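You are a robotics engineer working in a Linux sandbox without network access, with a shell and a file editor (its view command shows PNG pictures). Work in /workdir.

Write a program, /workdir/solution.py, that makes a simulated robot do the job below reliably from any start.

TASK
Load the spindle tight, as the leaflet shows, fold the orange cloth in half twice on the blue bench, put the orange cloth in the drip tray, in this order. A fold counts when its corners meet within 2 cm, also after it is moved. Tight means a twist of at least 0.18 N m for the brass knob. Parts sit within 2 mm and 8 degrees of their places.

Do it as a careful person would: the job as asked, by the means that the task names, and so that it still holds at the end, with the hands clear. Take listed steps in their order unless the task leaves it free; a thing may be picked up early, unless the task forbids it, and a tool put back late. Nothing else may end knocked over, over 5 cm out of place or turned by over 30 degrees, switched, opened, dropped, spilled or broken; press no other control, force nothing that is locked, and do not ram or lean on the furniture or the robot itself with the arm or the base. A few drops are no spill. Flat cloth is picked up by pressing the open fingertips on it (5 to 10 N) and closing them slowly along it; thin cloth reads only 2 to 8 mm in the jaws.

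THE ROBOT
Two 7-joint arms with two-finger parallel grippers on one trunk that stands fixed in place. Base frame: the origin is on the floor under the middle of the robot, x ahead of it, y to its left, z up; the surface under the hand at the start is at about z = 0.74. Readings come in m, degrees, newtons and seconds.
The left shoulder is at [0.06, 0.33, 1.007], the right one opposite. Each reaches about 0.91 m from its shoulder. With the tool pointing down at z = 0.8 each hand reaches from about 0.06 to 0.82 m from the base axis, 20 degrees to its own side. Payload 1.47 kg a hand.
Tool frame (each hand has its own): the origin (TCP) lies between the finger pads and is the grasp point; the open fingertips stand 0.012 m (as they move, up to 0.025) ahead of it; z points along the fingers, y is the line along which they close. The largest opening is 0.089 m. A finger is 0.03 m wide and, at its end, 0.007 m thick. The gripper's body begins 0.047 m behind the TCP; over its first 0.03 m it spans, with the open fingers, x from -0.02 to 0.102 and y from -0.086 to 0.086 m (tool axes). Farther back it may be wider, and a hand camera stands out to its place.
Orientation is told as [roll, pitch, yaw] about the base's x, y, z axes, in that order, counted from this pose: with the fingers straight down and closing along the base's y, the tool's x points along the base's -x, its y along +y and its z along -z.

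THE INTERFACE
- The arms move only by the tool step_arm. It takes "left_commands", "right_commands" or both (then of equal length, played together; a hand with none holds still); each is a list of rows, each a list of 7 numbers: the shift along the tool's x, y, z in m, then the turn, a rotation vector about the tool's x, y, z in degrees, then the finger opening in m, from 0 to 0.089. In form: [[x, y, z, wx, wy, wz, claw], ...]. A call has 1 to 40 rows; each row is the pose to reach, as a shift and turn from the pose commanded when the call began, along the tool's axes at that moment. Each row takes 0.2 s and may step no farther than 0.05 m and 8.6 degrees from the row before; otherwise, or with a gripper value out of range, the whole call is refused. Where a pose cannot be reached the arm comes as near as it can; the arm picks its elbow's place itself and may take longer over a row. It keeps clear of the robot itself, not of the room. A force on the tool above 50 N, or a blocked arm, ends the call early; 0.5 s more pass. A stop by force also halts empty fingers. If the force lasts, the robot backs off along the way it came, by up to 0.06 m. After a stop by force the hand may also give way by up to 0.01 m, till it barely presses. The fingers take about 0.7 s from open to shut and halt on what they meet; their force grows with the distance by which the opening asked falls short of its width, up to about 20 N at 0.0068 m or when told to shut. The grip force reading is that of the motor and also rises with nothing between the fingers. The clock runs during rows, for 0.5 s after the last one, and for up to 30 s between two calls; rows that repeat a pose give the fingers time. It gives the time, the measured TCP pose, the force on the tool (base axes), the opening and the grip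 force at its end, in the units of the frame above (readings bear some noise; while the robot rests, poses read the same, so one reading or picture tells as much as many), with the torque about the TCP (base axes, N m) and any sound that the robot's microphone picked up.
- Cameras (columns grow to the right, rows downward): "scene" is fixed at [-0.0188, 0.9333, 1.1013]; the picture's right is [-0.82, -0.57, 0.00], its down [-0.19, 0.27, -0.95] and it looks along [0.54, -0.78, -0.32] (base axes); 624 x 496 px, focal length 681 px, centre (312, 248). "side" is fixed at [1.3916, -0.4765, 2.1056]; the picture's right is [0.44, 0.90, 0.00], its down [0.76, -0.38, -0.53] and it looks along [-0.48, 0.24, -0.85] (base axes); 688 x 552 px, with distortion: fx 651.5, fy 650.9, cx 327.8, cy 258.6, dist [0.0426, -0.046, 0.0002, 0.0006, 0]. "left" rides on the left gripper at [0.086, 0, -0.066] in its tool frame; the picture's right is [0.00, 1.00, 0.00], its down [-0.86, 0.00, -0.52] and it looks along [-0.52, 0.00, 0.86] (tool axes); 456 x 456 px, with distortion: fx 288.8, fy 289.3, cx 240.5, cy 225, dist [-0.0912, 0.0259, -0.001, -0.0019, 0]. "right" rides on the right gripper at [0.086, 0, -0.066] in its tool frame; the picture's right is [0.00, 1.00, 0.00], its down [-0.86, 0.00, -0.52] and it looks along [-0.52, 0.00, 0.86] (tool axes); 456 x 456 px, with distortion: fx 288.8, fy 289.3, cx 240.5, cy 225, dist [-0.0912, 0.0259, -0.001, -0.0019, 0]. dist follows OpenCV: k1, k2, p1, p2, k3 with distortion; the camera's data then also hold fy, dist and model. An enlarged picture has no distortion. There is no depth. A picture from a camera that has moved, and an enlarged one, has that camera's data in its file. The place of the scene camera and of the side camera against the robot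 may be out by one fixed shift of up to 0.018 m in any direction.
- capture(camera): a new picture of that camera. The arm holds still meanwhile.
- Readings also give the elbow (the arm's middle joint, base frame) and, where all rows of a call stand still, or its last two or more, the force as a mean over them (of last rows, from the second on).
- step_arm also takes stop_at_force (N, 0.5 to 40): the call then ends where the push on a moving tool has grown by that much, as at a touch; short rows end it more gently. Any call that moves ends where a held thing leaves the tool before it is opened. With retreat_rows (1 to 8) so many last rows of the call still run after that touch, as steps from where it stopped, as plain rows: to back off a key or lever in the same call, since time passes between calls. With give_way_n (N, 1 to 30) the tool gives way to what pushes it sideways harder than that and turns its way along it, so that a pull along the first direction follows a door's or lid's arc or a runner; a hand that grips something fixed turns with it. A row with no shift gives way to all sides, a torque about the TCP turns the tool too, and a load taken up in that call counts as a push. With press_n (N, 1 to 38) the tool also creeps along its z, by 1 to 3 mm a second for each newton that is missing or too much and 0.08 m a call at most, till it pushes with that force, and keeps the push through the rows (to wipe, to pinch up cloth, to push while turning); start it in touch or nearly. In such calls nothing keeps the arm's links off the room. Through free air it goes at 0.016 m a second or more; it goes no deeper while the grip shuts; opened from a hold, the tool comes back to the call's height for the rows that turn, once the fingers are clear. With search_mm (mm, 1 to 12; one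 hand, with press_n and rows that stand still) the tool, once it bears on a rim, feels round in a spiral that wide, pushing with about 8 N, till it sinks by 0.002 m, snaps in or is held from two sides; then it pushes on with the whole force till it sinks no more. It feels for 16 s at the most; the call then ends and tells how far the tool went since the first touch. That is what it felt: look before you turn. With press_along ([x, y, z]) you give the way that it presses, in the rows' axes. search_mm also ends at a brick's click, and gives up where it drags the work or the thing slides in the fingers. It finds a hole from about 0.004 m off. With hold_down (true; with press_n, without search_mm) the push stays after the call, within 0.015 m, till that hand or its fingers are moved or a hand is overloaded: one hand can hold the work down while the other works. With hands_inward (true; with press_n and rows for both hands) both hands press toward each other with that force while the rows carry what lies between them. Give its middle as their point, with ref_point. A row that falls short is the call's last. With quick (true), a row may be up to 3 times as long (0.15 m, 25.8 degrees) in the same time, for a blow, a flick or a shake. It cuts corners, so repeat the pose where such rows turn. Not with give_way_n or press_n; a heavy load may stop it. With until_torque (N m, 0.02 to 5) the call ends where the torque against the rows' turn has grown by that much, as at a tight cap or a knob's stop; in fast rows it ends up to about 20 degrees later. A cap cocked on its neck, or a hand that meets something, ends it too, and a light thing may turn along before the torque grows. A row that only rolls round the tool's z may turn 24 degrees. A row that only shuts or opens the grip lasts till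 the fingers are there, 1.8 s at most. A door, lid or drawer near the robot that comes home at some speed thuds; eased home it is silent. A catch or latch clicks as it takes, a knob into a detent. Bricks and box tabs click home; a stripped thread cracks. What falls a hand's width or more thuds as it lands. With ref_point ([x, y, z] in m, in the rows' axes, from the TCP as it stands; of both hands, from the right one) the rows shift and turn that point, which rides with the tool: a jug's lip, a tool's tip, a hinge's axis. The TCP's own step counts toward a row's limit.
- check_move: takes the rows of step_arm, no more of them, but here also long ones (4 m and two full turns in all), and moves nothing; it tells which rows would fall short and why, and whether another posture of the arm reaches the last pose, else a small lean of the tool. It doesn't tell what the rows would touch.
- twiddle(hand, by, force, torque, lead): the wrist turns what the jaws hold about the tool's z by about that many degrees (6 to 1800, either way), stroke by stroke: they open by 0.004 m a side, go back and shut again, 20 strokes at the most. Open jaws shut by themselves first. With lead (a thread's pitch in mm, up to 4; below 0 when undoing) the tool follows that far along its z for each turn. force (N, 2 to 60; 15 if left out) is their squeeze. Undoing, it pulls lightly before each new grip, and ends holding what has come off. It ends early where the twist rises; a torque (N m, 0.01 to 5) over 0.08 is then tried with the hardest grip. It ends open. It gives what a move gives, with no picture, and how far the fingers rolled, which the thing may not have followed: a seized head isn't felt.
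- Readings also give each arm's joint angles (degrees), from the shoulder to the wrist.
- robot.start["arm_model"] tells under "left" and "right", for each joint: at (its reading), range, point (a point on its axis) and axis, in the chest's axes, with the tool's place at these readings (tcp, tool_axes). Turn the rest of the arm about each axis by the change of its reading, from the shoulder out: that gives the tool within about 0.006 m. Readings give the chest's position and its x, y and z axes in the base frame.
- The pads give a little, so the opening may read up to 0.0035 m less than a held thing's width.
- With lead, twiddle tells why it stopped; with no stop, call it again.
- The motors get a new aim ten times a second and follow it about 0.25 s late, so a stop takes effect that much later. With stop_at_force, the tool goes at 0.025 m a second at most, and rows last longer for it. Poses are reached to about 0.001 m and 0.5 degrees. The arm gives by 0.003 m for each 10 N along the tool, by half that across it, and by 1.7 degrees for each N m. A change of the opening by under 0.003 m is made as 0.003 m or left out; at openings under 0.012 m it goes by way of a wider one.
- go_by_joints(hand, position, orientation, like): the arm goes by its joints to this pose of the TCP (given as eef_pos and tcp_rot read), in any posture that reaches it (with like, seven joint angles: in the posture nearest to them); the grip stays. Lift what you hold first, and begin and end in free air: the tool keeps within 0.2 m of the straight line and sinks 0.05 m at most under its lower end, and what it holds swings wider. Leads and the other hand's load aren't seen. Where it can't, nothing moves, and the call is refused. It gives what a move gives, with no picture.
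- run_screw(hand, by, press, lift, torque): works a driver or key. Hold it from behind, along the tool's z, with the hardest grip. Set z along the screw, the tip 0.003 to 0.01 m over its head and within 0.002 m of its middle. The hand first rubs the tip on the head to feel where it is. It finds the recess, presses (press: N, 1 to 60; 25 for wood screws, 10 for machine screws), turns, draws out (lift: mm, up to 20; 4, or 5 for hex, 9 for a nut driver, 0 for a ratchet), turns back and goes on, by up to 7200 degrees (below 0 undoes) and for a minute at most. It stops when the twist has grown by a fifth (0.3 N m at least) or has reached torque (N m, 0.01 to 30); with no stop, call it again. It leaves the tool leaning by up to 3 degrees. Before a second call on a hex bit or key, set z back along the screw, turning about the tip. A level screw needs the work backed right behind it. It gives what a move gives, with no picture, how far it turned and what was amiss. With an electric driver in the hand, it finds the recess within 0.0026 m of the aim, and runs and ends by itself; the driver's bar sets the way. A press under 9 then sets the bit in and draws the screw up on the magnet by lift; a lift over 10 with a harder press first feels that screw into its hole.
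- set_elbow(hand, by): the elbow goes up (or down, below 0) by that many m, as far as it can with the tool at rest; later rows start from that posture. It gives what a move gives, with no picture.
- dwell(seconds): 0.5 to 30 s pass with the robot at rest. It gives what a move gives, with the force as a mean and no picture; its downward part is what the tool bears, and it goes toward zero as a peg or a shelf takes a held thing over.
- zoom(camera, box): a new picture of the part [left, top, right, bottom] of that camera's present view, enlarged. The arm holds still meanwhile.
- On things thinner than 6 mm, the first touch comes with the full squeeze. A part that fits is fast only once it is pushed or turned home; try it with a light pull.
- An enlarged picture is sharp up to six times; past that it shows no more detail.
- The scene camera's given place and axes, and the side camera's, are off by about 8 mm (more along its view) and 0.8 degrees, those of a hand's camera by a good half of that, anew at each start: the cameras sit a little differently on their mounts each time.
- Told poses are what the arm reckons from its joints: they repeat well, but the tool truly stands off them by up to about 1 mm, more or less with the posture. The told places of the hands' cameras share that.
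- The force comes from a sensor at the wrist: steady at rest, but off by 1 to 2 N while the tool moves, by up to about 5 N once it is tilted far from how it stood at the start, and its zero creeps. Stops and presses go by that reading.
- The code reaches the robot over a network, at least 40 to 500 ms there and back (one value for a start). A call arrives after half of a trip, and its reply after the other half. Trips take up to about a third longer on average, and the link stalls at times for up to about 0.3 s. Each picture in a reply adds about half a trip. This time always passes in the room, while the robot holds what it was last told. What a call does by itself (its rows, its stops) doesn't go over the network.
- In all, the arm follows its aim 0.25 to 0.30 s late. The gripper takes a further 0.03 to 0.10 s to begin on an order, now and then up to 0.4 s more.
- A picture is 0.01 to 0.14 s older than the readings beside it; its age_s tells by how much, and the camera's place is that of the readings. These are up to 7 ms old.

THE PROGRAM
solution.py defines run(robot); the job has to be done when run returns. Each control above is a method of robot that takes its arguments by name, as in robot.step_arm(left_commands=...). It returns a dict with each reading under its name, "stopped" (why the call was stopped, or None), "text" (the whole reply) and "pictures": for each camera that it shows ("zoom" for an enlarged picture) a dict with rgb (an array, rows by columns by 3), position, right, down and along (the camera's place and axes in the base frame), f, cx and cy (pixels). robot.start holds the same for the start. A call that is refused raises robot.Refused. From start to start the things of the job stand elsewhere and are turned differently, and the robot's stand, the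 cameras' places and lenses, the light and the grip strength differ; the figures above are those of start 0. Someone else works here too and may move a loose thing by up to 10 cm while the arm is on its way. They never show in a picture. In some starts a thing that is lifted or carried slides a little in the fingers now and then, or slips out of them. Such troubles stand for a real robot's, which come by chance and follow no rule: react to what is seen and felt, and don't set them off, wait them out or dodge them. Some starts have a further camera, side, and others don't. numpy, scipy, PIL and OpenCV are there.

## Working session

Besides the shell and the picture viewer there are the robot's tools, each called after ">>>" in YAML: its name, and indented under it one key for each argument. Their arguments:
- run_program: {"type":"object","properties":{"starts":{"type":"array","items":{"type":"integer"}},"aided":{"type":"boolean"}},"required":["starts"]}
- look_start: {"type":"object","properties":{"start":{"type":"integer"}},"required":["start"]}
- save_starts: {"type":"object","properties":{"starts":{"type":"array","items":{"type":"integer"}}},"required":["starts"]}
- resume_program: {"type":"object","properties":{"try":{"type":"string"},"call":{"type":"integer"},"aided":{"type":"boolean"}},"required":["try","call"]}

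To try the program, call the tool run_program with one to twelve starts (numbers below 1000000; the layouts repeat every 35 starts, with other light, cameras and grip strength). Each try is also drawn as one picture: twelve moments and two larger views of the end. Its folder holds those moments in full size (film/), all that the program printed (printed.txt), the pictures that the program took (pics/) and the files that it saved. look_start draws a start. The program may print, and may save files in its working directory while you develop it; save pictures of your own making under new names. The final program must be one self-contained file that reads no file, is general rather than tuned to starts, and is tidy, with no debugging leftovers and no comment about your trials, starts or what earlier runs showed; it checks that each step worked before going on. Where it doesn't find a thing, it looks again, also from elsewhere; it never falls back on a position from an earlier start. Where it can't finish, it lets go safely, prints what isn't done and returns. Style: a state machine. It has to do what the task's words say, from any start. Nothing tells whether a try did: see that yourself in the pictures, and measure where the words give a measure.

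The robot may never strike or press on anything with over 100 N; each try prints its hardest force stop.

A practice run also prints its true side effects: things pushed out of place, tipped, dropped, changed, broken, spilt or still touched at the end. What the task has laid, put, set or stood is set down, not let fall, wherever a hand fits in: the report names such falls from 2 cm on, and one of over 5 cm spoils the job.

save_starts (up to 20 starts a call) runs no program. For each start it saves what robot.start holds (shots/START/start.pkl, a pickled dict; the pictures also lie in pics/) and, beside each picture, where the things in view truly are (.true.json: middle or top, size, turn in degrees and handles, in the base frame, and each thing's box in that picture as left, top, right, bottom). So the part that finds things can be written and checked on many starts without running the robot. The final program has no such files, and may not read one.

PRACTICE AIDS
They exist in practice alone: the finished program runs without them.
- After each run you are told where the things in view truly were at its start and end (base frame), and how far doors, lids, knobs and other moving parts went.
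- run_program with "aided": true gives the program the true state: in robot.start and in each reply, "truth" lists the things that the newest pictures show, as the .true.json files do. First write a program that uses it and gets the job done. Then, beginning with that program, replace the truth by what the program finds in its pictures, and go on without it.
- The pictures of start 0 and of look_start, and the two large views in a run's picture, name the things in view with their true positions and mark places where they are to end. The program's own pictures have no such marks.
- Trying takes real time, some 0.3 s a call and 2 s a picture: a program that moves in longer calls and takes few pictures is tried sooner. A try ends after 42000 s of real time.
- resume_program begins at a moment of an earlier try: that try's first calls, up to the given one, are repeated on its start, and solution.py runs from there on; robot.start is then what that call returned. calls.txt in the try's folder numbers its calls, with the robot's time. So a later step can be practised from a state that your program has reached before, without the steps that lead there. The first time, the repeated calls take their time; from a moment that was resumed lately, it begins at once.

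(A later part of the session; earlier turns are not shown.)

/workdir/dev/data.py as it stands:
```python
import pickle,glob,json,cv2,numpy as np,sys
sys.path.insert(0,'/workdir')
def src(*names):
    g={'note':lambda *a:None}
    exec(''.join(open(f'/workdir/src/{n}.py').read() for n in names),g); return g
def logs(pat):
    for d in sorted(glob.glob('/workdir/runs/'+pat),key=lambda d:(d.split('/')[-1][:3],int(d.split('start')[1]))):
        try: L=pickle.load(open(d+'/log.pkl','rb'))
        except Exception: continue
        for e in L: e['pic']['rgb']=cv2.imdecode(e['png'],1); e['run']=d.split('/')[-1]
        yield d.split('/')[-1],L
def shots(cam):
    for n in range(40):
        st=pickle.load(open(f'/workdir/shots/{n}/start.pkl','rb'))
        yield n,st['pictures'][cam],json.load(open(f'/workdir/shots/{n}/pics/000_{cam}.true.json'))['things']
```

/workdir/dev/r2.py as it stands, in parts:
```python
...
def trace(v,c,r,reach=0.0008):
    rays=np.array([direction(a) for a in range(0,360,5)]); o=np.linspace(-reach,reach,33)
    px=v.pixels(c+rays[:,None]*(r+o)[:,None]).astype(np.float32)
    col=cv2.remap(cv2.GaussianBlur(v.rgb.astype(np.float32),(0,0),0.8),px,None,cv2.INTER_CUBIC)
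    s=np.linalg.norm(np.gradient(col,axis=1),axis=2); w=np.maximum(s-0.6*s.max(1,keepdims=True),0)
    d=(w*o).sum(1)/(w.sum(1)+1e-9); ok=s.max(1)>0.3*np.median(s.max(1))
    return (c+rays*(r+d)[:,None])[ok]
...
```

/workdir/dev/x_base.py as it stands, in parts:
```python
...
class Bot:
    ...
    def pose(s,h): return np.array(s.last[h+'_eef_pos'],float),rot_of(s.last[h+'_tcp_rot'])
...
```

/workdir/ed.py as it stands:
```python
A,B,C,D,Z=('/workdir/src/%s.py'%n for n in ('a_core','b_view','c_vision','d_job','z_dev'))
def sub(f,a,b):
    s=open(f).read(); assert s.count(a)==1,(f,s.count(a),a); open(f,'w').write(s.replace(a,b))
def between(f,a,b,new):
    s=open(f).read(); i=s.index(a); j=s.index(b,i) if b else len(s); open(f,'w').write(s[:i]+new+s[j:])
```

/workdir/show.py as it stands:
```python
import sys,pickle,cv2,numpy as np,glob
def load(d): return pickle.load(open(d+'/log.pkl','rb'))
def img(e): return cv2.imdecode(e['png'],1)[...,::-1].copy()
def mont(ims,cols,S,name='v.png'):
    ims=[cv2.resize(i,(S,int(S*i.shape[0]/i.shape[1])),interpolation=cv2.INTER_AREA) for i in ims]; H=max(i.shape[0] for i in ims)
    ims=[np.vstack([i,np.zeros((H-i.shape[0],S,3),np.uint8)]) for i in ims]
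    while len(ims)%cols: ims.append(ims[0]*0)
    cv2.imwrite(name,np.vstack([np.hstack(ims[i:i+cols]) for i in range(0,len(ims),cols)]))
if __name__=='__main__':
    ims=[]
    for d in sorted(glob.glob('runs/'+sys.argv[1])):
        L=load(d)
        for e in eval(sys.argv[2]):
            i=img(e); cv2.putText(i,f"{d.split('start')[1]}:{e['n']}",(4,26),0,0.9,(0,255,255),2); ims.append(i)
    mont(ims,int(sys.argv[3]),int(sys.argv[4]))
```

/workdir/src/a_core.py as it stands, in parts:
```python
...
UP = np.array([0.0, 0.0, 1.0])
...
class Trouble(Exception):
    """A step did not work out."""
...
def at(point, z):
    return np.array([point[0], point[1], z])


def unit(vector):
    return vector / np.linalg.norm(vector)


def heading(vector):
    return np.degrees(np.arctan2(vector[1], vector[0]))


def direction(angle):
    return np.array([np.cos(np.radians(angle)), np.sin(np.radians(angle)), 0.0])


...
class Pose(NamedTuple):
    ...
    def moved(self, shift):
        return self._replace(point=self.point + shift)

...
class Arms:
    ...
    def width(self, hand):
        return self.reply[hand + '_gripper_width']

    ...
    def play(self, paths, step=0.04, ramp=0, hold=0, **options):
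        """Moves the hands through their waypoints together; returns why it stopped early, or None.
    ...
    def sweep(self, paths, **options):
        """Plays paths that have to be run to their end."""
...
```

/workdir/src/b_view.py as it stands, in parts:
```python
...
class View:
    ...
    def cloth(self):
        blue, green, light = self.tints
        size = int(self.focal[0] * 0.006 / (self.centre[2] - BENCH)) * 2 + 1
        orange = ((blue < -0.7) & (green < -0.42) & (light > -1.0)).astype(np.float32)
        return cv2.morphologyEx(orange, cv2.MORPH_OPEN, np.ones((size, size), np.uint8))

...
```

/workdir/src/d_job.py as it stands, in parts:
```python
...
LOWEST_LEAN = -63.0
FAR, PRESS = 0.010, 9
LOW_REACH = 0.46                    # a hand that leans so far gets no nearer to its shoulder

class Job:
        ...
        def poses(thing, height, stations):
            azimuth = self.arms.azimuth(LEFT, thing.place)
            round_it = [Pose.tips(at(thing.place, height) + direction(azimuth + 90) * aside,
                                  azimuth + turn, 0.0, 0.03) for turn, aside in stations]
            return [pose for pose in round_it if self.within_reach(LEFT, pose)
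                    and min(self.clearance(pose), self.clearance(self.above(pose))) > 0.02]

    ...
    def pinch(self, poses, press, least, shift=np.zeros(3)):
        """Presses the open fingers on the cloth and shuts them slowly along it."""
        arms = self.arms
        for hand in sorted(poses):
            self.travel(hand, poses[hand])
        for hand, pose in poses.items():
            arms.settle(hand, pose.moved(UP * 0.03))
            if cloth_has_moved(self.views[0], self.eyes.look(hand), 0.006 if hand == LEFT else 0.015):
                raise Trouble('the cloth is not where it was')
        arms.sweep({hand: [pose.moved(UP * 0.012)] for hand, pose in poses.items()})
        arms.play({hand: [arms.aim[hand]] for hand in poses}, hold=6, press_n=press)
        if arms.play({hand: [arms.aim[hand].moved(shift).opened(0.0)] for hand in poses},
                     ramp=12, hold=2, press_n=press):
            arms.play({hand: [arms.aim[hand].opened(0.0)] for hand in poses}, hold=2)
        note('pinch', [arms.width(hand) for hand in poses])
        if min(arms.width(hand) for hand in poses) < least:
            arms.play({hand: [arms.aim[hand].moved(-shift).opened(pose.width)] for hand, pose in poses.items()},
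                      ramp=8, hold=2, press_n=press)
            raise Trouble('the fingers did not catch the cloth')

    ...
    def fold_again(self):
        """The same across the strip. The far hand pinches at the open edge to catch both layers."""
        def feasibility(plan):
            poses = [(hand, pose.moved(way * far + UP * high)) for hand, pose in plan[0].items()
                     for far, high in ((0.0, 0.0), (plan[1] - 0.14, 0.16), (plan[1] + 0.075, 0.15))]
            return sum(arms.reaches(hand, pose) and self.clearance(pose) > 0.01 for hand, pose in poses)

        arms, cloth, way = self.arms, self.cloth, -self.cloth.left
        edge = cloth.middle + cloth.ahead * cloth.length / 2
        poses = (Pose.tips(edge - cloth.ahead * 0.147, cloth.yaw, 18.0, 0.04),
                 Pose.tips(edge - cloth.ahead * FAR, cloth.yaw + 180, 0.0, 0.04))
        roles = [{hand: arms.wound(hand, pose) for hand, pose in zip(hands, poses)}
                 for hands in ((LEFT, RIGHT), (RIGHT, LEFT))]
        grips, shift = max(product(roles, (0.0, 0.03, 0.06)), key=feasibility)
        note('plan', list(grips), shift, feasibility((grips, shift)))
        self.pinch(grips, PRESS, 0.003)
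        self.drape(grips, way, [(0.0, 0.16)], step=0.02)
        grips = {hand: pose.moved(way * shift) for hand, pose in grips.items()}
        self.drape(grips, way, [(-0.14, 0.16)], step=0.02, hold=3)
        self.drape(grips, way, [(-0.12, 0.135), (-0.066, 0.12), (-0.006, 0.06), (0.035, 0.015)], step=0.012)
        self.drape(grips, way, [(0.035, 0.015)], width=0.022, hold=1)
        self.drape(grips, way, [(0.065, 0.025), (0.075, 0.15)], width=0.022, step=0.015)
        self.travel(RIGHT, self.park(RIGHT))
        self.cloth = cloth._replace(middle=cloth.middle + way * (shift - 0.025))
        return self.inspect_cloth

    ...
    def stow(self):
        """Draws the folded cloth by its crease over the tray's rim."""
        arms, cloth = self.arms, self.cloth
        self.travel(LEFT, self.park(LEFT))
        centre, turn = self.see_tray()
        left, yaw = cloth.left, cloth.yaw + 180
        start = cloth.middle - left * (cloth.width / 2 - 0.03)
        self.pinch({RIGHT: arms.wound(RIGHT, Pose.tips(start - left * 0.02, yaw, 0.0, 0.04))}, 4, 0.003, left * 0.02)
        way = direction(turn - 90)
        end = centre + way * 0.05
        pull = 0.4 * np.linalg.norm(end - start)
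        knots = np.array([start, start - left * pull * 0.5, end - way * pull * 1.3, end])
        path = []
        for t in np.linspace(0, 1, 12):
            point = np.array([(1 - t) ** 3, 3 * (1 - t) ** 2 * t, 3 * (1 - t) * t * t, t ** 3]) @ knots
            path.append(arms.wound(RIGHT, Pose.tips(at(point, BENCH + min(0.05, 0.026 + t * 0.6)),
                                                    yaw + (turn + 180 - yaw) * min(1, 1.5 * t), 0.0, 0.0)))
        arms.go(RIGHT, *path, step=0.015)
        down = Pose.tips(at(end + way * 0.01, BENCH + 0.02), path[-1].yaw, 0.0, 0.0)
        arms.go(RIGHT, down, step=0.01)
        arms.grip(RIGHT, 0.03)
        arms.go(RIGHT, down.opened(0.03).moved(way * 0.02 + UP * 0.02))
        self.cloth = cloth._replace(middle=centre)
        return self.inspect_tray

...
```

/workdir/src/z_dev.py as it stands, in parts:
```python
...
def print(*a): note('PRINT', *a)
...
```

```bash
cd /workdir && python3 - <<'E'
from ed import *
sub(D,"FAR, PRESS = 0.010, 9\n","")
sub(D,"edge = cloth.middle + cloth.ahead * cloth.length / 2\n","edge = cloth.middle + cloth.ahead * cloth.length / 2 + cloth.left * 0.002\n")
sub(D,"cloth.ahead * FAR","cloth.ahead * 0.01")
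sub(D,"self.pinch(grips, PRESS, 0.003)","self.pinch(grips, 7, 0.003)")
sub(D,"""        arms.sweep({hand: [pose.moved(UP * 0.012)] for hand, pose in poses.items()})
""","""        if arms.play({hand: [pose.moved(UP * 0.012)] for hand, pose in poses.items()}, stop_at_force=6):
            raise Trouble('the fingers met something')
""")
sub(D,"if min(arms.width(hand) for hand in poses) < least:","if not all(least < arms.width(hand) < 0.009 for hand in poses):")
sub(D,"(cloth.width / 2 - 0.03)","(cloth.width / 2 - 0.028)")
E
./bld a_core b_view c_vision d_job z_dev
```

```text
(no output)
```

>>> run_program:
  starts: [16,13,0,3,21,30]
  aided: true

```text
start 16: the program ran to its end; ended at 512 s after 292 calls; force stops 0; side effects: none; picture: runs/039_start16/film.png
truly, at the start (base frame, m): dipping spindle middle [0.673, 0.193, 0.795], turned -51.0 degrees; white spacer middle [0.645, 0.286, 0.747], turned 118.0 degrees; large stator middle [0.409, 0.466, 0.75], turned 166.0 degrees; white spacer middle [0.547, 0.31, 0.747], turned -93.0 degrees; medium stator middle [0.438, 0.255, 0.748], turned 54.0 degrees; white spacer middle [0.331, 0.331, 0.747], turned 52.0 degrees; small stator middle [0.426, 0.127, 0.747], turned -173.0 degrees; brass knob middle [0.537, 0.23, 0.751], turned -108.0 degrees; orange cloth middle [0.511, -0.033, 0.741], its own corners [[0.386, 0.129, 0.751], [0.345, -0.157, 0.741], [0.64, -0.196, 0.741], [0.673, 0.087, 0.741]], 99% lying open; blue bench top [0.65, -0.05, 0.74], turned -90.0 degrees; drip tray top [0.564, -0.416, 0.744], turned -102.0 degrees; drip tray middle [0.564, -0.416, 0.75], turned -102.0 degrees
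truly, at the end (base frame, m): dipping spindle middle [0.676, 0.198, 0.795], turned -49.0 degrees; white spacer middle [0.676, 0.198, 0.755], turned 142.0 degrees; large stator middle [0.676, 0.198, 0.772], turned 167.0 degrees; white spacer middle [0.676, 0.198, 0.789], turned -95.0 degrees; medium stator middle [0.676, 0.198, 0.804], turned 52.0 degrees; white spacer middle [0.676, 0.198, 0.82], turned 51.0 degrees; small stator middle [0.676, 0.198, 0.834], turned -170.0 degrees; brass knob middle [0.676, 0.198, 0.853], turned -153.0 degrees; orange cloth middle [0.625, 0.114, 0.749], its own corners [[0.688, 0.223, 0.782], [0.503, 0.205, 0.741], [0.571, -0.073, 0.761], [0.64, 0.193, 0.741]], 50% lying open; blue bench top [0.65, -0.05, 0.74], turned -90.0 degrees; drip tray top [0.564, -0.416, 0.744], turned -102.0 degrees; leaflet middle [0.862, 0.315, 0.873], turned -88.0 degrees; drip tray middle [0.564, -0.416, 0.75], turned -102.0 degrees

start 13: the program ran to its end; ended at 679 s after 316 calls; force stops 0; side effects: none; picture: runs/039_start13/film.png
truly, at the start (base frame, m): dipping spindle middle [0.447, 0.276, 0.795], turned 151.0 degrees; white spacer middle [0.467, 0.374, 0.747], turned -138.0 degrees; large stator middle [0.618, 0.401, 0.75], turned -42.0 degrees; white spacer middle [0.349, 0.121, 0.747], turned -111.0 degrees; medium stator middle [0.41, 0.485, 0.748], turned 115.0 degrees; white spacer middle [0.63, 0.31, 0.747], turned 86.0 degrees; small stator middle [0.372, 0.392, 0.747], turned 37.0 degrees; brass knob middle [0.614, 0.508, 0.751], turned -74.0 degrees; orange cloth middle [0.549, 0.045, 0.741], its own corners [[0.439, 0.221, 0.741], [0.37, -0.06, 0.741], [0.66, -0.13, 0.741], [0.724, 0.146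, 0.741]], 100% lying open; blue bench top [0.65, 0.05, 0.74], turned -90.0 degrees; drip tray top [0.55, -0.312, 0.744], turned -82.0 degrees; leaflet middle [0.855, 0.347, 0.873], turned -97.0 degrees; drip tray middle [0.55, -0.312, 0.75], turned -82.0 degrees
truly, at the end (base frame, m): dipping spindle middle [0.451, 0.286, 0.795], turned 152.0 degrees; white spacer middle [0.451, 0.287, 0.755], turned -139.0 degrees; large stator middle [0.451, 0.287, 0.772], turned -43.0 degrees; white spacer middle [0.451, 0.287, 0.789], turned -120.0 degrees; medium stator middle [0.451, 0.287, 0.804], turned 115.0 degrees; white spacer middle [0.451, 0.286, 0.82], turned 72.0 degrees; small stator middle [0.451, 0.287, 0.834], turned 42.0 degrees; brass knob middle [0.451, 0.286, 0.853], turned -54.0 degrees; orange cloth middle [0.558, -0.314, 0.748], its own corners [[0.615, -0.232, 0.748], [0.613, -0.233, 0.747], [0.616, -0.239, 0.745], [0.612, -0.236, 0.75]], 26% lying open; blue bench top [0.65, 0.05, 0.74], turned -90.0 degrees; drip tray top [0.55, -0.312, 0.744], turned -82.0 degrees; drip tray middle [0.55, -0.312, 0.75], turned -82.0 degrees

start 0: the program ran to its end; ended at 1254 s after 828 calls; force stops 0; side effects: dip knob on the floor; picture: runs/039_start0/film.png
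truly, at the start (base frame, m): dipping spindle middle [0.558, 0.13, 0.795], turned -176.0 degrees; white spacer middle [0.641, 0.12, 0.747], turned -160.0 degrees; large stator middle [0.415, 0.253, 0.75], turned 59.0 degrees; white spacer middle [0.626, 0.206, 0.747], turned 55.0 degrees; medium stator middle [0.47, 0.134, 0.748], turned 82.0 degrees; white spacer middle [0.566, 0.404, 0.747], turned -103.0 degrees; small stator middle [0.426, 0.331, 0.747], turned -12.0 degrees; brass knob middle [0.355, 0.401, 0.751], turned -77.0 degrees; orange cloth middle [0.455, -0.135, 0.741], its own corners [[0.314, 0.017, 0.741], [0.299, -0.271, 0.741], [0.596, -0.287, 0.741], [0.608, -0.003, 0.741]], 100% lying open; blue bench top [0.6, -0.1, 0.74], turned -90.0 degrees; drip tray top [0.495, -0.453, 0.744], turned -82.0 degrees; leaflet middle [0.816, 0.261, 0.873], turned -89.0 degrees; drip tray middle [0.495, -0.453, 0.75], turned -82.0 degrees
truly, at the end (base frame, m): dipping spindle middle [0.559, 0.13, 0.795], turned -171.0 degrees; white spacer middle [0.559, 0.13, 0.755], turned -157.0 degrees; large stator middle [0.56, 0.129, 0.772], turned 62.0 degrees; white spacer middle [0.559, 0.129, 0.789], turned 60.0 degrees; medium stator middle [0.559, 0.129, 0.804], turned 81.0 degrees; white spacer middle [0.56, 0.129, 0.82], turned -20.0 degrees; small stator middle [0.56, 0.129, 0.834], turned -13.0 degrees; brass knob middle [-0.21, -0.482, 0.013], turned 113.0 degrees; orange cloth middle [0.455, -0.135, 0.741], its own corners [[0.314, 0.017, 0.741], [0.299, -0.271, 0.741], [0.596, -0.287, 0.741], [0.608, -0.003, 0.741]], 100% lying open; blue bench top [0.6, -0.1, 0.74], turned -90.0 degrees; drip tray top [0.495, -0.453, 0.744], turned -82.0 degrees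; drip tray middle [0.495, -0.453, 0.75], turned -82.0 degrees

start 3: the program ran to its end; ended at 567 s after 299 calls; force stops 0; side effects: none; picture: runs/039_start3/film.png
truly, at the start (base frame, m): dipping spindle middle [0.623, 0.326, 0.795], turned 17.0 degrees; white spacer middle [0.523, 0.258, 0.747], turned 48.0 degrees; large stator middle [0.515, 0.104, 0.75], turned -142.0 degrees; white spacer middle [0.349, 0.195, 0.747], turned 46.0 degrees; medium stator middle [0.409, 0.251, 0.748], turned 1.0 degrees; white spacer middle [0.414, 0.085, 0.747], turned 76.0 degrees; small stator middle [0.57, 0.214, 0.747], turned 6.0 degrees; brass knob middle [0.467, 0.399, 0.751], turned 154.0 degrees; orange cloth middle [0.488, -0.132, 0.741], its own corners [[0.328, 0.0, 0.741], [0.351, -0.287, 0.741], [0.648, -0.264, 0.741], [0.622, 0.018, 0.741]], 100% lying open; blue bench top [0.6, -0.1, 0.74], turned -90.0 degrees; drip tray top [0.526, -0.445, 0.744], turned -99.0 degrees; leaflet middle [0.791, 0.192, 0.873], turned -90.0 degrees; drip tray middle [0.526, -0.445, 0.75], turned -99.0 degrees
truly, at the end (base frame, m): dipping spindle middle [0.627, 0.325, 0.795], turned 17.0 degrees; white spacer middle [0.627, 0.326, 0.755], turned 18.0 degrees; large stator middle [0.628, 0.326, 0.772], turned -141.0 degrees; white spacer middle [0.628, 0.326, 0.789], turned 47.0 degrees; medium stator middle [0.627, 0.326, 0.804], turned 0.0 degrees; white spacer middle [0.628, 0.325, 0.82], turned 79.0 degrees; small stator middle [0.628, 0.325, 0.834], turned 11.0 degrees; brass knob middle [0.627, 0.325, 0.853], turned -170.0 degrees; orange cloth middle [0.527, -0.445, 0.748], its own corners [[0.607, -0.382, 0.748], [0.602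, -0.382, 0.747], [0.603, -0.391, 0.745], [0.603, -0.385, 0.75]], 26% lying open; blue bench top [0.6, -0.1, 0.74], turned -90.0 degrees; drip tray top [0.526, -0.445, 0.744], turned -99.0 degrees; drip tray middle [0.526, -0.445, 0.75], turned -99.0 degrees

start 21: the program ran to its end; ended at 650 s after 280 calls; force stops 0; side effects: none; picture: runs/039_start21/film.png
truly, at the start (base frame, m): dipping spindle middle [0.578, 0.078, 0.795], turned -85.0 degrees; white spacer middle [0.424, 0.077, 0.747], turned -66.0 degrees; large stator middle [0.587, 0.183, 0.75], turned -30.0 degrees; white spacer middle [0.549, 0.334, 0.747], turned 18.0 degrees; medium stator middle [0.496, 0.217, 0.748], turned -167.0 degrees; white spacer middle [0.561, 0.242, 0.747], turned 39.0 degrees; small stator middle [0.384, 0.285, 0.747], turned -23.0 degrees; brass knob middle [0.391, 0.225, 0.751], turned -39.0 degrees; orange cloth middle [0.48, -0.182, 0.741], its own corners [[0.338, -0.031, 0.741], [0.325, -0.319, 0.741], [0.623, -0.333, 0.741], [0.632, -0.049, 0.741]], 100% lying open; blue bench top [0.65, -0.15, 0.74], turned -90.0 degrees; drip tray top [0.6, -0.472, 0.744], turned -106.0 degrees; leaflet middle [0.809, 0.112, 0.873], turned -97.0 degrees
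truly, at the end (base frame, m): dipping spindle middle [0.583, 0.079, 0.795], turned -85.0 degrees; white spacer middle [0.584, 0.079, 0.755], turned -66.0 degrees; large stator middle [0.583, 0.08, 0.772], turned -28.0 degrees; white spacer middle [0.583, 0.079, 0.82], turned 20.0 degrees; medium stator middle [0.583, 0.08, 0.804], turned -165.0 degrees; white spacer middle [0.583, 0.079, 0.789], turned 38.0 degrees; small stator middle [0.583, 0.079, 0.834], turned -22.0 degrees; brass knob middle [0.583, 0.079, 0.853], turned -100.0 degrees; orange cloth middle [0.595, -0.471, 0.747], its own corners [[0.68, -0.417, 0.748], [0.677, -0.417, 0.747], [0.679, -0.427, 0.745], [0.677, -0.424, 0.75]], 27% lying open; blue bench top [0.65, -0.15, 0.74], turned -90.0 degrees; drip tray top [0.6, -0.472, 0.744], turned -106.0 degrees; drip tray middle [0.6, -0.472, 0.75], turned -106.0 degrees

start 30: the program ran to its end; ended at 258 s after 207 calls; force stops 0; side effects: dip spacer is still touched; picture: runs/039_start30/film.png
truly, at the start (base frame, m): dipping spindle middle [0.314, 0.337, 0.795], turned 168.0 degrees; white spacer middle [0.383, 0.067, 0.747], turned -154.0 degrees; large stator middle [0.59, 0.311, 0.75], turned -145.0 degrees; white spacer middle [0.381, 0.149, 0.747], turned 8.0 degrees; medium stator middle [0.499, 0.256, 0.748], turned -129.0 degrees; white spacer middle [0.483, 0.133, 0.747], turned 180.0 degrees; small stator middle [0.432, 0.197, 0.747], turned -20.0 degrees; brass knob middle [0.559, 0.132, 0.751], turned 100.0 degrees; orange cloth middle [0.419, -0.096, 0.741], its own corners [[0.265, 0.043, 0.741], [0.276, -0.246, 0.741], [0.573, -0.235, 0.741], [0.56, 0.049, 0.741]], 100% lying open; blue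 bench top [0.6, -0.1, 0.74], turned -90.0 degrees; drip tray top [0.495, -0.416, 0.744], turned -62.0 degrees; drip tray middle [0.495, -0.416, 0.75], turned -62.0 degrees; leaflet middle [0.767, 0.119, 0.873], turned -92.0 degrees
truly, at the end (base frame, m): dipping spindle middle [0.314, 0.339, 0.795], turned 168.0 degrees; white spacer middle [0.383, 0.067, 0.747], turned -154.0 degrees; large stator middle [0.314, 0.339, 0.772], turned -148.0 degrees; white spacer middle [0.314, 0.339, 0.755], turned 7.0 degrees; medium stator middle [0.499, 0.256, 0.748], turned -129.0 degrees; white spacer middle [0.538, -0.193, 1.055], turned -163.0 degrees; small stator middle [0.432, 0.197, 0.747], turned -20.0 degrees; brass knob middle [0.559, 0.132, 0.751], turned 100.0 degrees; orange cloth middle [0.419, -0.096, 0.741], its own corners [[0.265, 0.043, 0.741], [0.276, -0.246, 0.741], [0.573, -0.235, 0.741], [0.56, 0.049, 0.741]], 100% lying open; blue bench top [0.6, -0.1, 0.74], turned -90.0 degrees; drip tray top [0.495, -0.416, 0.744], turned -62.0 degrees; drip tray middle [0.495, -0.416, 0.75], turned -62.0 degrees
```

```bash
cd /workdir && ./l2 039 '^plan|seats' | sed 's/own.*near/near/; s/cloth \[[^]]*\] //'
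```

```text
## 0
116   search 124 ['[-0.0001,0.0003,-0.0003]']
144 seen 2 views 3 missing [] maxerr 1 [('spacer',array([0.557,0.23 ]),array([0.42,0.91,0.  ]),90)]
194   held err [0.8,-0.3,-0.4] 180
241 seen 2 views 1 missing [] maxerr 2 [('knob',array([0.4  ,0.438]),array([-0.,-0.,-1.]),180)]
270 seen 1 views 1 missing [] maxerr 2 [('knob',array([0.562,0.27 ]),array([ 1.  ,-0.09, 0.  ]),90)]
274   spot err 279 knob [8.6,-1.6]
298 seen 2 views 1 missing [] maxerr 2 [('knob',array([0.508,0.433]),array([-0.,-0.,-1.]),180)]
328 seen 1 views 1 missing [] maxerr 1 [('knob',array([0.562,0.275]),array([ 1.  ,-0.09, 0.  ]),90)]
332   spot err 337 knob [8.2,-1.0]
358 seen 1 views 1 missing [] maxerr 2 [('knob',array([0.562,0.451]),array([-0.,-0.,-1.]),180)]
385 seen 1 views 1 missing [] maxerr 1 [('knob',array([0.562,0.274]),array([ 1.  ,-0.09, 0.  ]),90)]
389   spot err 391 knob [-1.8,1.0]
spot err 394 knob [8.6,-1.0]
415 seen 1 views 1 missing [] maxerr 2 [('knob',array([0.561,0.451]),array([-0.,-0.,-1.]),180)]
443 seen 1 views 1 missing [] maxerr 2 [('knob',array([0.562,0.267]),array([ 0.98,-0.17, 0.  ]),90)]
447   spot err 452 knob [8.2,-1.0]
473 seen 1 views 1 missing [] maxerr 2 [('knob',array([0.565,0.45 ]),array([-0.,-0.,-1.]),180)]
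501 seen 1 views 1 missing [] maxerr 1 [('knob',array([0.56 ,0.272]),array([ 1.  ,-0.09, 0.  ]),90)]
505   spot err 507 knob [-2.2,0.4]
spot err 510 knob [8.2,-0.8]
530 seen 1 views 1 missing [] maxerr 2 [('knob',array([0.565,0.449]),array([-0.,-0.,-1.]),180)]
558 seen 1 views 1 missing [] maxerr 1 [('knob',array([0.561,0.269]),array([ 1.  ,-0.09, 0.  ]),90)]
562   spot err 567 knob [8.6,-1.8]
588 seen 1 views 1 missing [] maxerr 2 [('knob',array([0.563,0.452]),array([-0.,-0.,-1.]),180)]
602 REFUSED go_by_joints it found no way there; nothing moved
PRINT put_down: go_by_joints was refused
624 seen 1 views 1 missing [] maxerr 1 [('knob',array([0.56,0.27]),array([ 1.  ,-0.09, 0.  ]),90)]
628   spot err 630 knob [-2.0,-0.4]
spot err 633 knob [8.0,-2.0]
653 seen 1 views 1 missing [] maxerr 1 [('knob',array([0.564,0.451]),array([-0.,-0.,-1.]),180)]
681 seen 1 views 1 missing [] maxerr 1 [('knob',array([0.561,0.272]),array([ 1.  ,-0.09, 0.  ]),90)]
685   spot err 687 knob [-2.2,0.6]
spot err 690 knob [8.2,-0.6]
700 seen 1 views 1 missing [] maxerr 1 [('knob',array([0.602,0.263]),array([-0.,-0.,-1.]),180)]
727 seen 1 views 1 missing [] maxerr 2 [('knob',array([0.562,0.288]),array([-1.  , 0.09, 0.  ]),90)]
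750 seen 1 views 1 missing [] maxerr 2 [('knob',array([0.608,0.291]),array([-0.09,-1.  , 0.  ]),90)]
754   spot err 758 knob [-1.8,-8.6]
778 seen 1 views 1 missing [] maxerr 2 [('knob',array([0.566,0.451]),array([-0.,-0.,-1.]),180)]
806 seen 1 views 1 missing [] maxerr 1 [('knob',array([0.561,0.27 ]),array([ 1.  ,-0.09, 0.  ]),90)]
810   spot err 815 knob [8.8,-1.2]
822 PRINT Not done: the spindle is not loaded tight; the cloth is not folded twice; the cloth is not in the drip tray.
## 3
138   held err [0.7,0.2,2.5] 0
222 knob top -0.0012
246 pinch [0.0024,0.0024]
262 yaw 3 size [150.5,299.1] near 7 far 299
264 pinch [0.004,0.0056]
281 yaw 3 size [152.8,152.6] near 9 far 13
283 pinch [0.0052]
297 yaw -7 size [155.0,152.9] near 8 far 10
in tray 0.0797
## 13
122   held err [-0.7,-0.1,-4.0] 1
search 131 ['[0.0003,-0.0002,-0.0002]']
258 pinch [0.0023,0.0023]
275 yaw -13 size [150.1,299.0] near 7 far 299
277 pinch [0.005,0.0053]
296 yaw -11 size [150.9,152.7] near 8 far 12
298 pinch [0.005]
314 yaw 10 size [149.3,149.3] near 7 far 8
in tray 0.0796
## 16
118   search 126 ['[-0.0006,-0.0008,-0.0004]']
226 yaw -35 size [189.8,293.9] near 276 far 319
yaw 7 size [224.9,264.8] near 276 far 319
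yaw 7 size [228.9,262.4] near 276 far 319
PRINT inspect_cloth: the cloth does not lie squarely
237 yaw 7 size [225.9,265.7] near 276 far 319
yaw 7 size [229.4,260.8] near 276 far 319
yaw 7 size [228.2,261.7] near 276 far 319
PRINT inspect_cloth: the cloth does not lie squarely
248 yaw 7 size [225.0,264.4] near 276 far 319
yaw 7 size [229.0,263.6] near 276 far 319
yaw 8 size [228.9,260.0] near 276 far 319
PRINT inspect_cloth: the cloth does not lie squarely
259 yaw 7 size [224.3,264.3] near 276 far 319
yaw 7 size [228.4,261.9] near 276 far 319
yaw 8 size [229.3,260.5] near 276 far 319
PRINT inspect_cloth: the cloth does not lie squarely
270 yaw 7 size [225.6,265.3] near 276 far 319
yaw 7 size [229.6,262.5] near 276 far 319
yaw 7 size [228.0,261.0] near 276 far 319
PRINT inspect_cloth: the cloth does not lie squarely
281 yaw 7 size [224.8,263.1] near 276 far 319
yaw 7 size [228.7,265.0] near 276 far 319
yaw 7 size [228.2,260.1] near 276 far 319
PRINT inspect_cloth: the cloth does not lie squarely
287 PRINT Not done: the cloth is not folded twice; the cloth is not in the drip tray.
## 21
96   spot err 100 spindle [1.4,1.8]
119   spot err 129 spindle [1.2,1.7]
138   spot err 150 spindle [1.8,1.7]
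160   spot err 164 spindle [1.6,1.3]
spot err 170 spindle [1.4,1.8]
202   spot err 222 spindle [1.4,1.7]
226 pinch [0.0024,0.0029]
243 yaw -2 size [149.0,299.0] near 7 far 298
245 pinch [0.0048,0.0032]
262 yaw -7 size [149.3,156.5] near 12 far 23
264 changed cm2 4.4607
pinch [0.0043]
278 yaw -14 size [148.2,148.0] near 6 far 10
in tray 0.0846
## 30
97 PRINT thread: there is no room for the hand
101 PRINT survey: the spindle or its leaflet is nowhere to be seen
124 PRINT survey: the spindle or its leaflet is nowhere to be seen
146 PRINT survey: the spindle or its leaflet is nowhere to be seen
167 PRINT survey: the spindle or its leaflet is nowhere to be seen
187 PRINT survey: the spindle or its leaflet is nowhere to be seen
207 n <lambda>
for step in (self.free_hands,lambda: self.held and self.put_down()):
File "solution.py",line 1365,in g
STATE['state'] = f.__name__; note(f'[{self.arms.robot.n}]',f.__name__,self.arms.reply['time_s']); r = f(self)
File "solution.py",line 1005,in put_down
and np.linalg.norm(place - self.spindle.place) > 0.11
AttributeError: 'NoneType' object has no attribute 'place'
```

```bash
cd /workdir && python3 show.py '039_start30' '[e for e in L if e["n"]>100][:4]' 4 300; cp v.png v1.png; python3 show.py '039_start0' '[e for e in L if e["n"] in (268,269,276,279,391,394,748,758)]' 4 300; python3 -c "
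import cv2; cv2.imwrite('v.png',cv2.vconcat([cv2.imread('v1.png'),cv2.imread('v.png')]))"; ./tr 039_start30 84 98 | cut -c1-120
```

```text
84 105.6  l 3 {'sf': 3.5} [0.3186,0.3302,0.8754] [0.0,-22.1,120.1] [-0.2,-0.3,-1.0] 0.0493 23.8 [-11,-24,23,155,-8,63,-4
85 110.1  l 3 {'sf': 3.5} [0.3183,0.3307,0.789] [0.0,-22.2,120.0] [0.1,0.3,-2.0] 0.0488 22.7 [-14,-9,26,159,-18,45,-34] 
86 111.2  l 1  [0.3186,0.3307,0.7892] [0.0,-22.2,120.1] [0.3,0.2,-0.1] 0.0605 0.1 [-14,-9,26,159,-18,45,-34] 
87 112.8  l 5  [0.3179,0.3306,0.91] [0.0,-22.0,120.0] [0.0,0.5,-0.3] 0.0605 0.0 [-9,-28,21,152,-8,69,-48] 
89 116.2  l 8  [0.4843,0.1337,0.9151] [0.0,0.0,120.0] [0.2,0.3,-0.6] 0.0323 0.1 [-3,3,28,122,-2,55,-34] 
91 118.0  l 4  [0.4838,0.1329,0.8038] [0.0,0.0,120.0] [0.4,0.3,-0.4] 0.0323 0.1 [0,16,26,128,-11,38,-27] 
92 119.9  l 2  [0.4845,0.1321,0.8036] [0.0,0.0,120.0] [0.4,0.5,-0.3] 0.0323 0.1 [0,16,26,128,-11,38,-27] 
94 121.2  l 2  [0.4845,0.1321,0.7886] [0.0,0.0,120.0] [0.2,0.3,-0.7] 0.0323 0.0 [0,18,25,128,-13,36,-26] 
95 122.6  l 1 {'sf': 6} [0.4843,0.1315,0.768] [0.0,0.0,120.0] [0.1,0.3,-0.1] 0.0323 0.0 [-1,22,25,128,-17,33,-23] 
96 124.4  l 1  [0.4844,0.1315,0.7683] [0.0,0.0,120.1] [0.1,0.2,-0.1] 0.0165 22.5 [-1,22,25,128,-17,33,-23] 
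97 126.5  l 7  [0.4842,0.1317,0.9269] [0.0,0.0,120.0] [0.4,0.5,-0.5] 0.0165 22.3 [-5,2,30,121,-2,57,-34] 
98 127.3  l 1  [0.4844,0.1317,0.9264] [0.0,0.0,120.0] [0.3,0.4,-0.6] 0.0165 22.5 [-5,3,30,121,-2,56,-34] 
```

View /workdir/v.png

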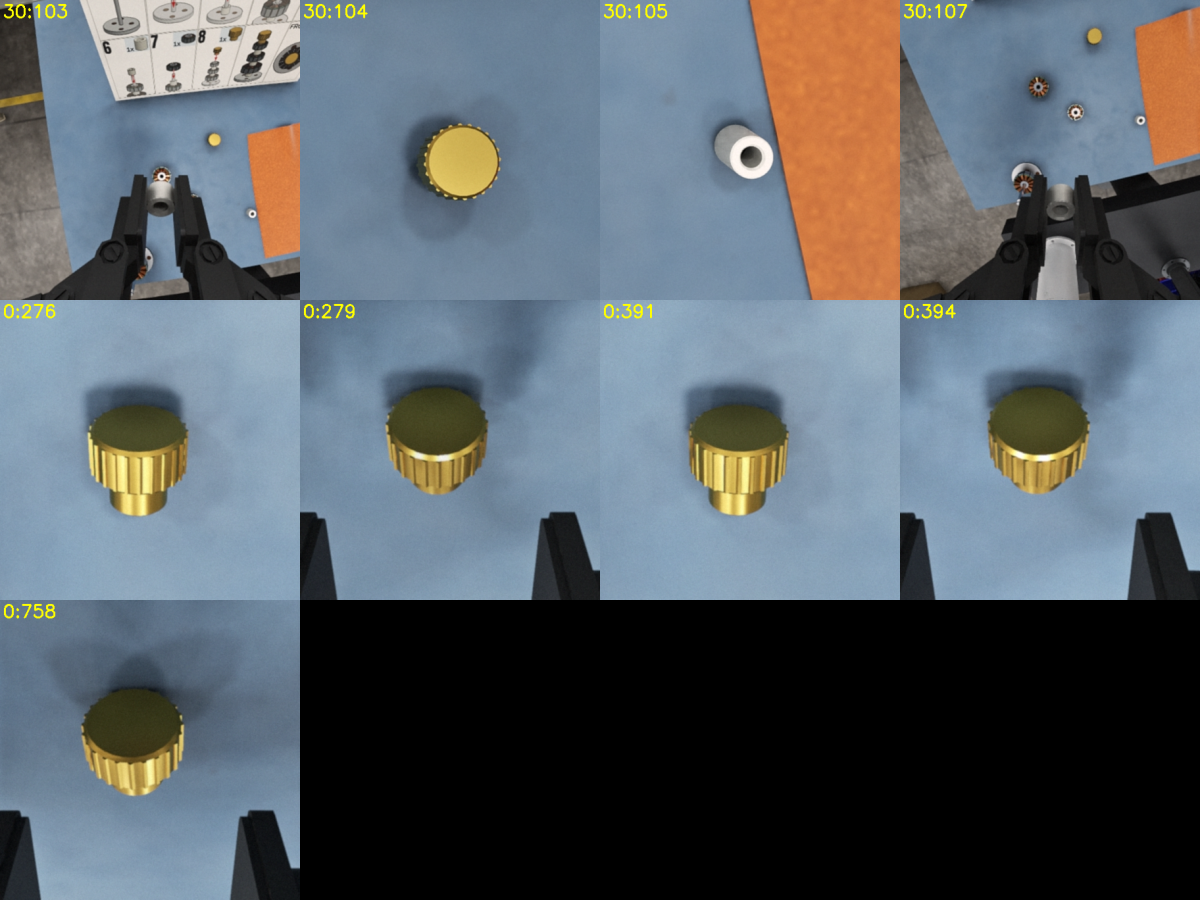

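```bash
cd /workdir && ./tr 039_start0 816 828 | cut -c1-125; cd dev; cat > t13.py <<'E'
from t1 import *
import re
for pat in sys.argv[1:]:
  for name,L in logs(pat):
    n0=[int(re.match(r'\[(\d+)\]',l).group(1)) for l in open(f'/workdir/runs/{name}/dbg.txt') if 'fold_again' in l and l[0]=='[']
    if not n0: continue
    I=[e for e in L if e['n']<=n0[0] and any(t['name']=='orange cloth' for t in e['truth'])][-1]; C=np.array([t for t in I['truth'] if t['name']=='orange cloth'][0]['own_corners'])
    tr=[l for l in open(f'/workdir/runs/{name}/trace.txt') if int(l.split()[0])>n0[0] and 'press_n' in l][:4]
    if len(tr)<4: continue
    left=unit(at(C[0]+C[3]-C[1]-C[2],0)); A=np.array([direction(heading(left)-90),left]); out=''
    for l in tr[2:]:
        p=np.array(eval(re.search(r'\[[^\]]*\]',l).group())); w=float(re.search(r'\] ([0-9.]+) [0-9.]+ \[',l).group(1)); out+=f' {l.split()[3]} {A@(p-C.mean(0))*1000} z{p[2]*1000-740:.1f} w{w*1000:.1f}'
    print(name,out,'layers',((C[2]+C[3]-C[0]-C[1])@A[0]*500).round(1))
E
python3 t13.py '03[89]*'; grep "^fix\|misfit" ../runs/039_start21/dbg.txt;  grep -A1 "^cloth" ../runs/039_start21/dbg.txt | grep own | cut -c1-150
```

```text
816 1236.5  l 20  [0.5581,0.2715,0.8013] [-0.3,-18.2,-39.1] [0.3,0.9,1.0] 0.0456 0.0 [0,15,6,134,29,18,120] 
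817 1238.1  l 5  [0.5545,0.2718,0.7982] [0.1,-17.9,-9.9] [0.7,0.8,0.9] 0.0456 0.0 [20,15,-11,138,17,10,163] 
818 1239.1  l 2  [0.5552,0.2711,0.7983] [0.1,-18.0,-10.0] [0.5,0.9,1.2] 0.0456 0.2 [20,15,-11,138,17,10,163] 
819 1240.8  l 1 {'sf': 6} [0.5546,0.2705,0.7709] [0.1,-17.9,-10.0] [0.6,1.0,0.9] 0.0456 0.0 [17,19,-7,137,21,6,160] 
820 1242.2  l 1  [0.5548,0.2706,0.7711] [-0.1,-18.1,-9.9] [0.6,0.3,0.9] 0.0269 19.4 [16,19,-6,137,22,6,159] 
821 1244.4  l 7  [0.5544,0.2713,0.9256] [-0.1,-18.1,-9.9] [0.4,0.6,0.1] 0.0269 20.3 [25,-3,-19,133,1,31,176] 
822 1248.7  l 20  [0.3839,0.4019,1.0207] [0.2,-4.8,-134.1] [0.0,0.9,1.0] 0.0137 0.0 [20,-29,-28,131,-10,79,44] S 18 : the hel
823 1250.0  l 1  [0.3839,0.4019,1.0208] [0.2,-4.8,-134.0] [0.6,0.9,1.1] 0.0295 0.1 [20,-29,-28,131,-10,79,44] 
824 1250.8  l 1  [0.3839,0.4019,1.0208] [0.2,-4.8,-134.0] [0.2,0.6,1.3] 0.0295 0.1 [20,-29,-28,131,-10,79,44] 
825 1251.7  r 1  [0.3201,-0.45,1.0566] [-0.1,-0.3,-179.9] [0.3,-0.5,0.6] 0.0888 0.0 [-24,-38,-1,135,0,83,-24] 
826 1252.5  r 1  [0.3201,-0.45,1.0566] [-0.1,-0.3,-179.9] [0.3,-0.5,0.7] 0.0888 0.1 [-24,-38,-1,135,0,83,-24] 
827 1253.5  r 2  [0.3202,-0.4499,1.0568] [0.3,0.0,-179.9] [0.4,-0.5,0.6] 0.0888 0.2 [-24,-38,0,135,-1,83,-24] 
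038_start0  l [-131.4   -2.3] z28.8 w4.1 r [-2.2  1.2] z27.6 w6.5 layers 0.3
038_start1  l [-130.2   -2.4] z29.1 w3.6 r [-8.3  1.9] z27.4 w5.2 layers -1.4
038_start4  l [-132.1   -2.9] z29.1 w3.6 r [-8.3  0.8] z26.8 w5.6 layers 1.3
038_start5  l [-132.2   -1.7] z29.0 w4.6 r [-4.1  1.1] z27.2 w5.7 layers 0.6
038_start10  l [-131.2   -1.6] z29.0 w4.0 r [-3.2  0.9] z27.8 w6.0 layers 0.6
038_start15  l [-131.3   -3.1] z29.1 w3.5 r [1.8 0.7] z27.4 w4.5 layers -0.0
038_start16  l [-131.8   -1.8] z29.3 w3.6 r [2.5 2.7] z27.8 w3.9 layers 0.4
038_start21  l [-130.6   -3.2] z29.2 w4.3 r [-8.8  1.5] z27.3 w4.8 layers 2.1
038_start25  l [-131.6   -3.4] z29.5 w3.9 r [1.9 1.7] z26.7 w5.7 layers 0.6
038_start29  l [-133.2   -1.1] z28.8 w4.1 r [-3.2  1.3] z27.7 w5.9 layers 1.0
038_start33  l [-130.3   -2.1] z29.0 w3.6 r [-2.5  1.1] z27.4 w5.5 layers 1.0
039_start3  l [-132.1    1. ] z27.4 w4.0 r [-3.1  3.1] z27.7 w5.6 layers 1.3
039_start13  l [-3.1  2.5] z27.3 w5.3 r [-132.2    7.3] z29.5 w5.0 layers 1.3
039_start21  l [-130.8   -0.4] z29.5 w4.8 r [-3.4  1.6] z27.3 w3.2 layers 0.6
calibration misfit 0.9196
calibration misfit 0.934
fix [-0.6, -5.4, 7.5] [-0.37  0.08  0.04]
cloth [ 0.482 -0.183] yaw -4 size [300.8, 294.5] own [[-153, 142], [-148, -146], [150, -141], [141, 143]] near 288 far 415
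cloth [ 0.482 -0.183] yaw -3 size [299.1, 293.5] own [[-152, 143], [-148, -145], [150, -142], [142, 142]] near 288 far 415
cloth [ 0.456 -0.179] yaw -2 size [149.0, 299.0] own [[68, 151], [71, -147], [71, -147], [69, 145]] near 7 far 298
cloth [ 0.459 -0.157] yaw -7 size [149.3, 156.5] own [[70, 79], [65, 75], [73, 56], [70, 67]] near 12 far 23
cloth [ 0.595 -0.47 ] yaw -14 size [148.2, 148.0] own [[70, 71], [67, 70], [71, 61], [69, 64]] near 6 far 10
```

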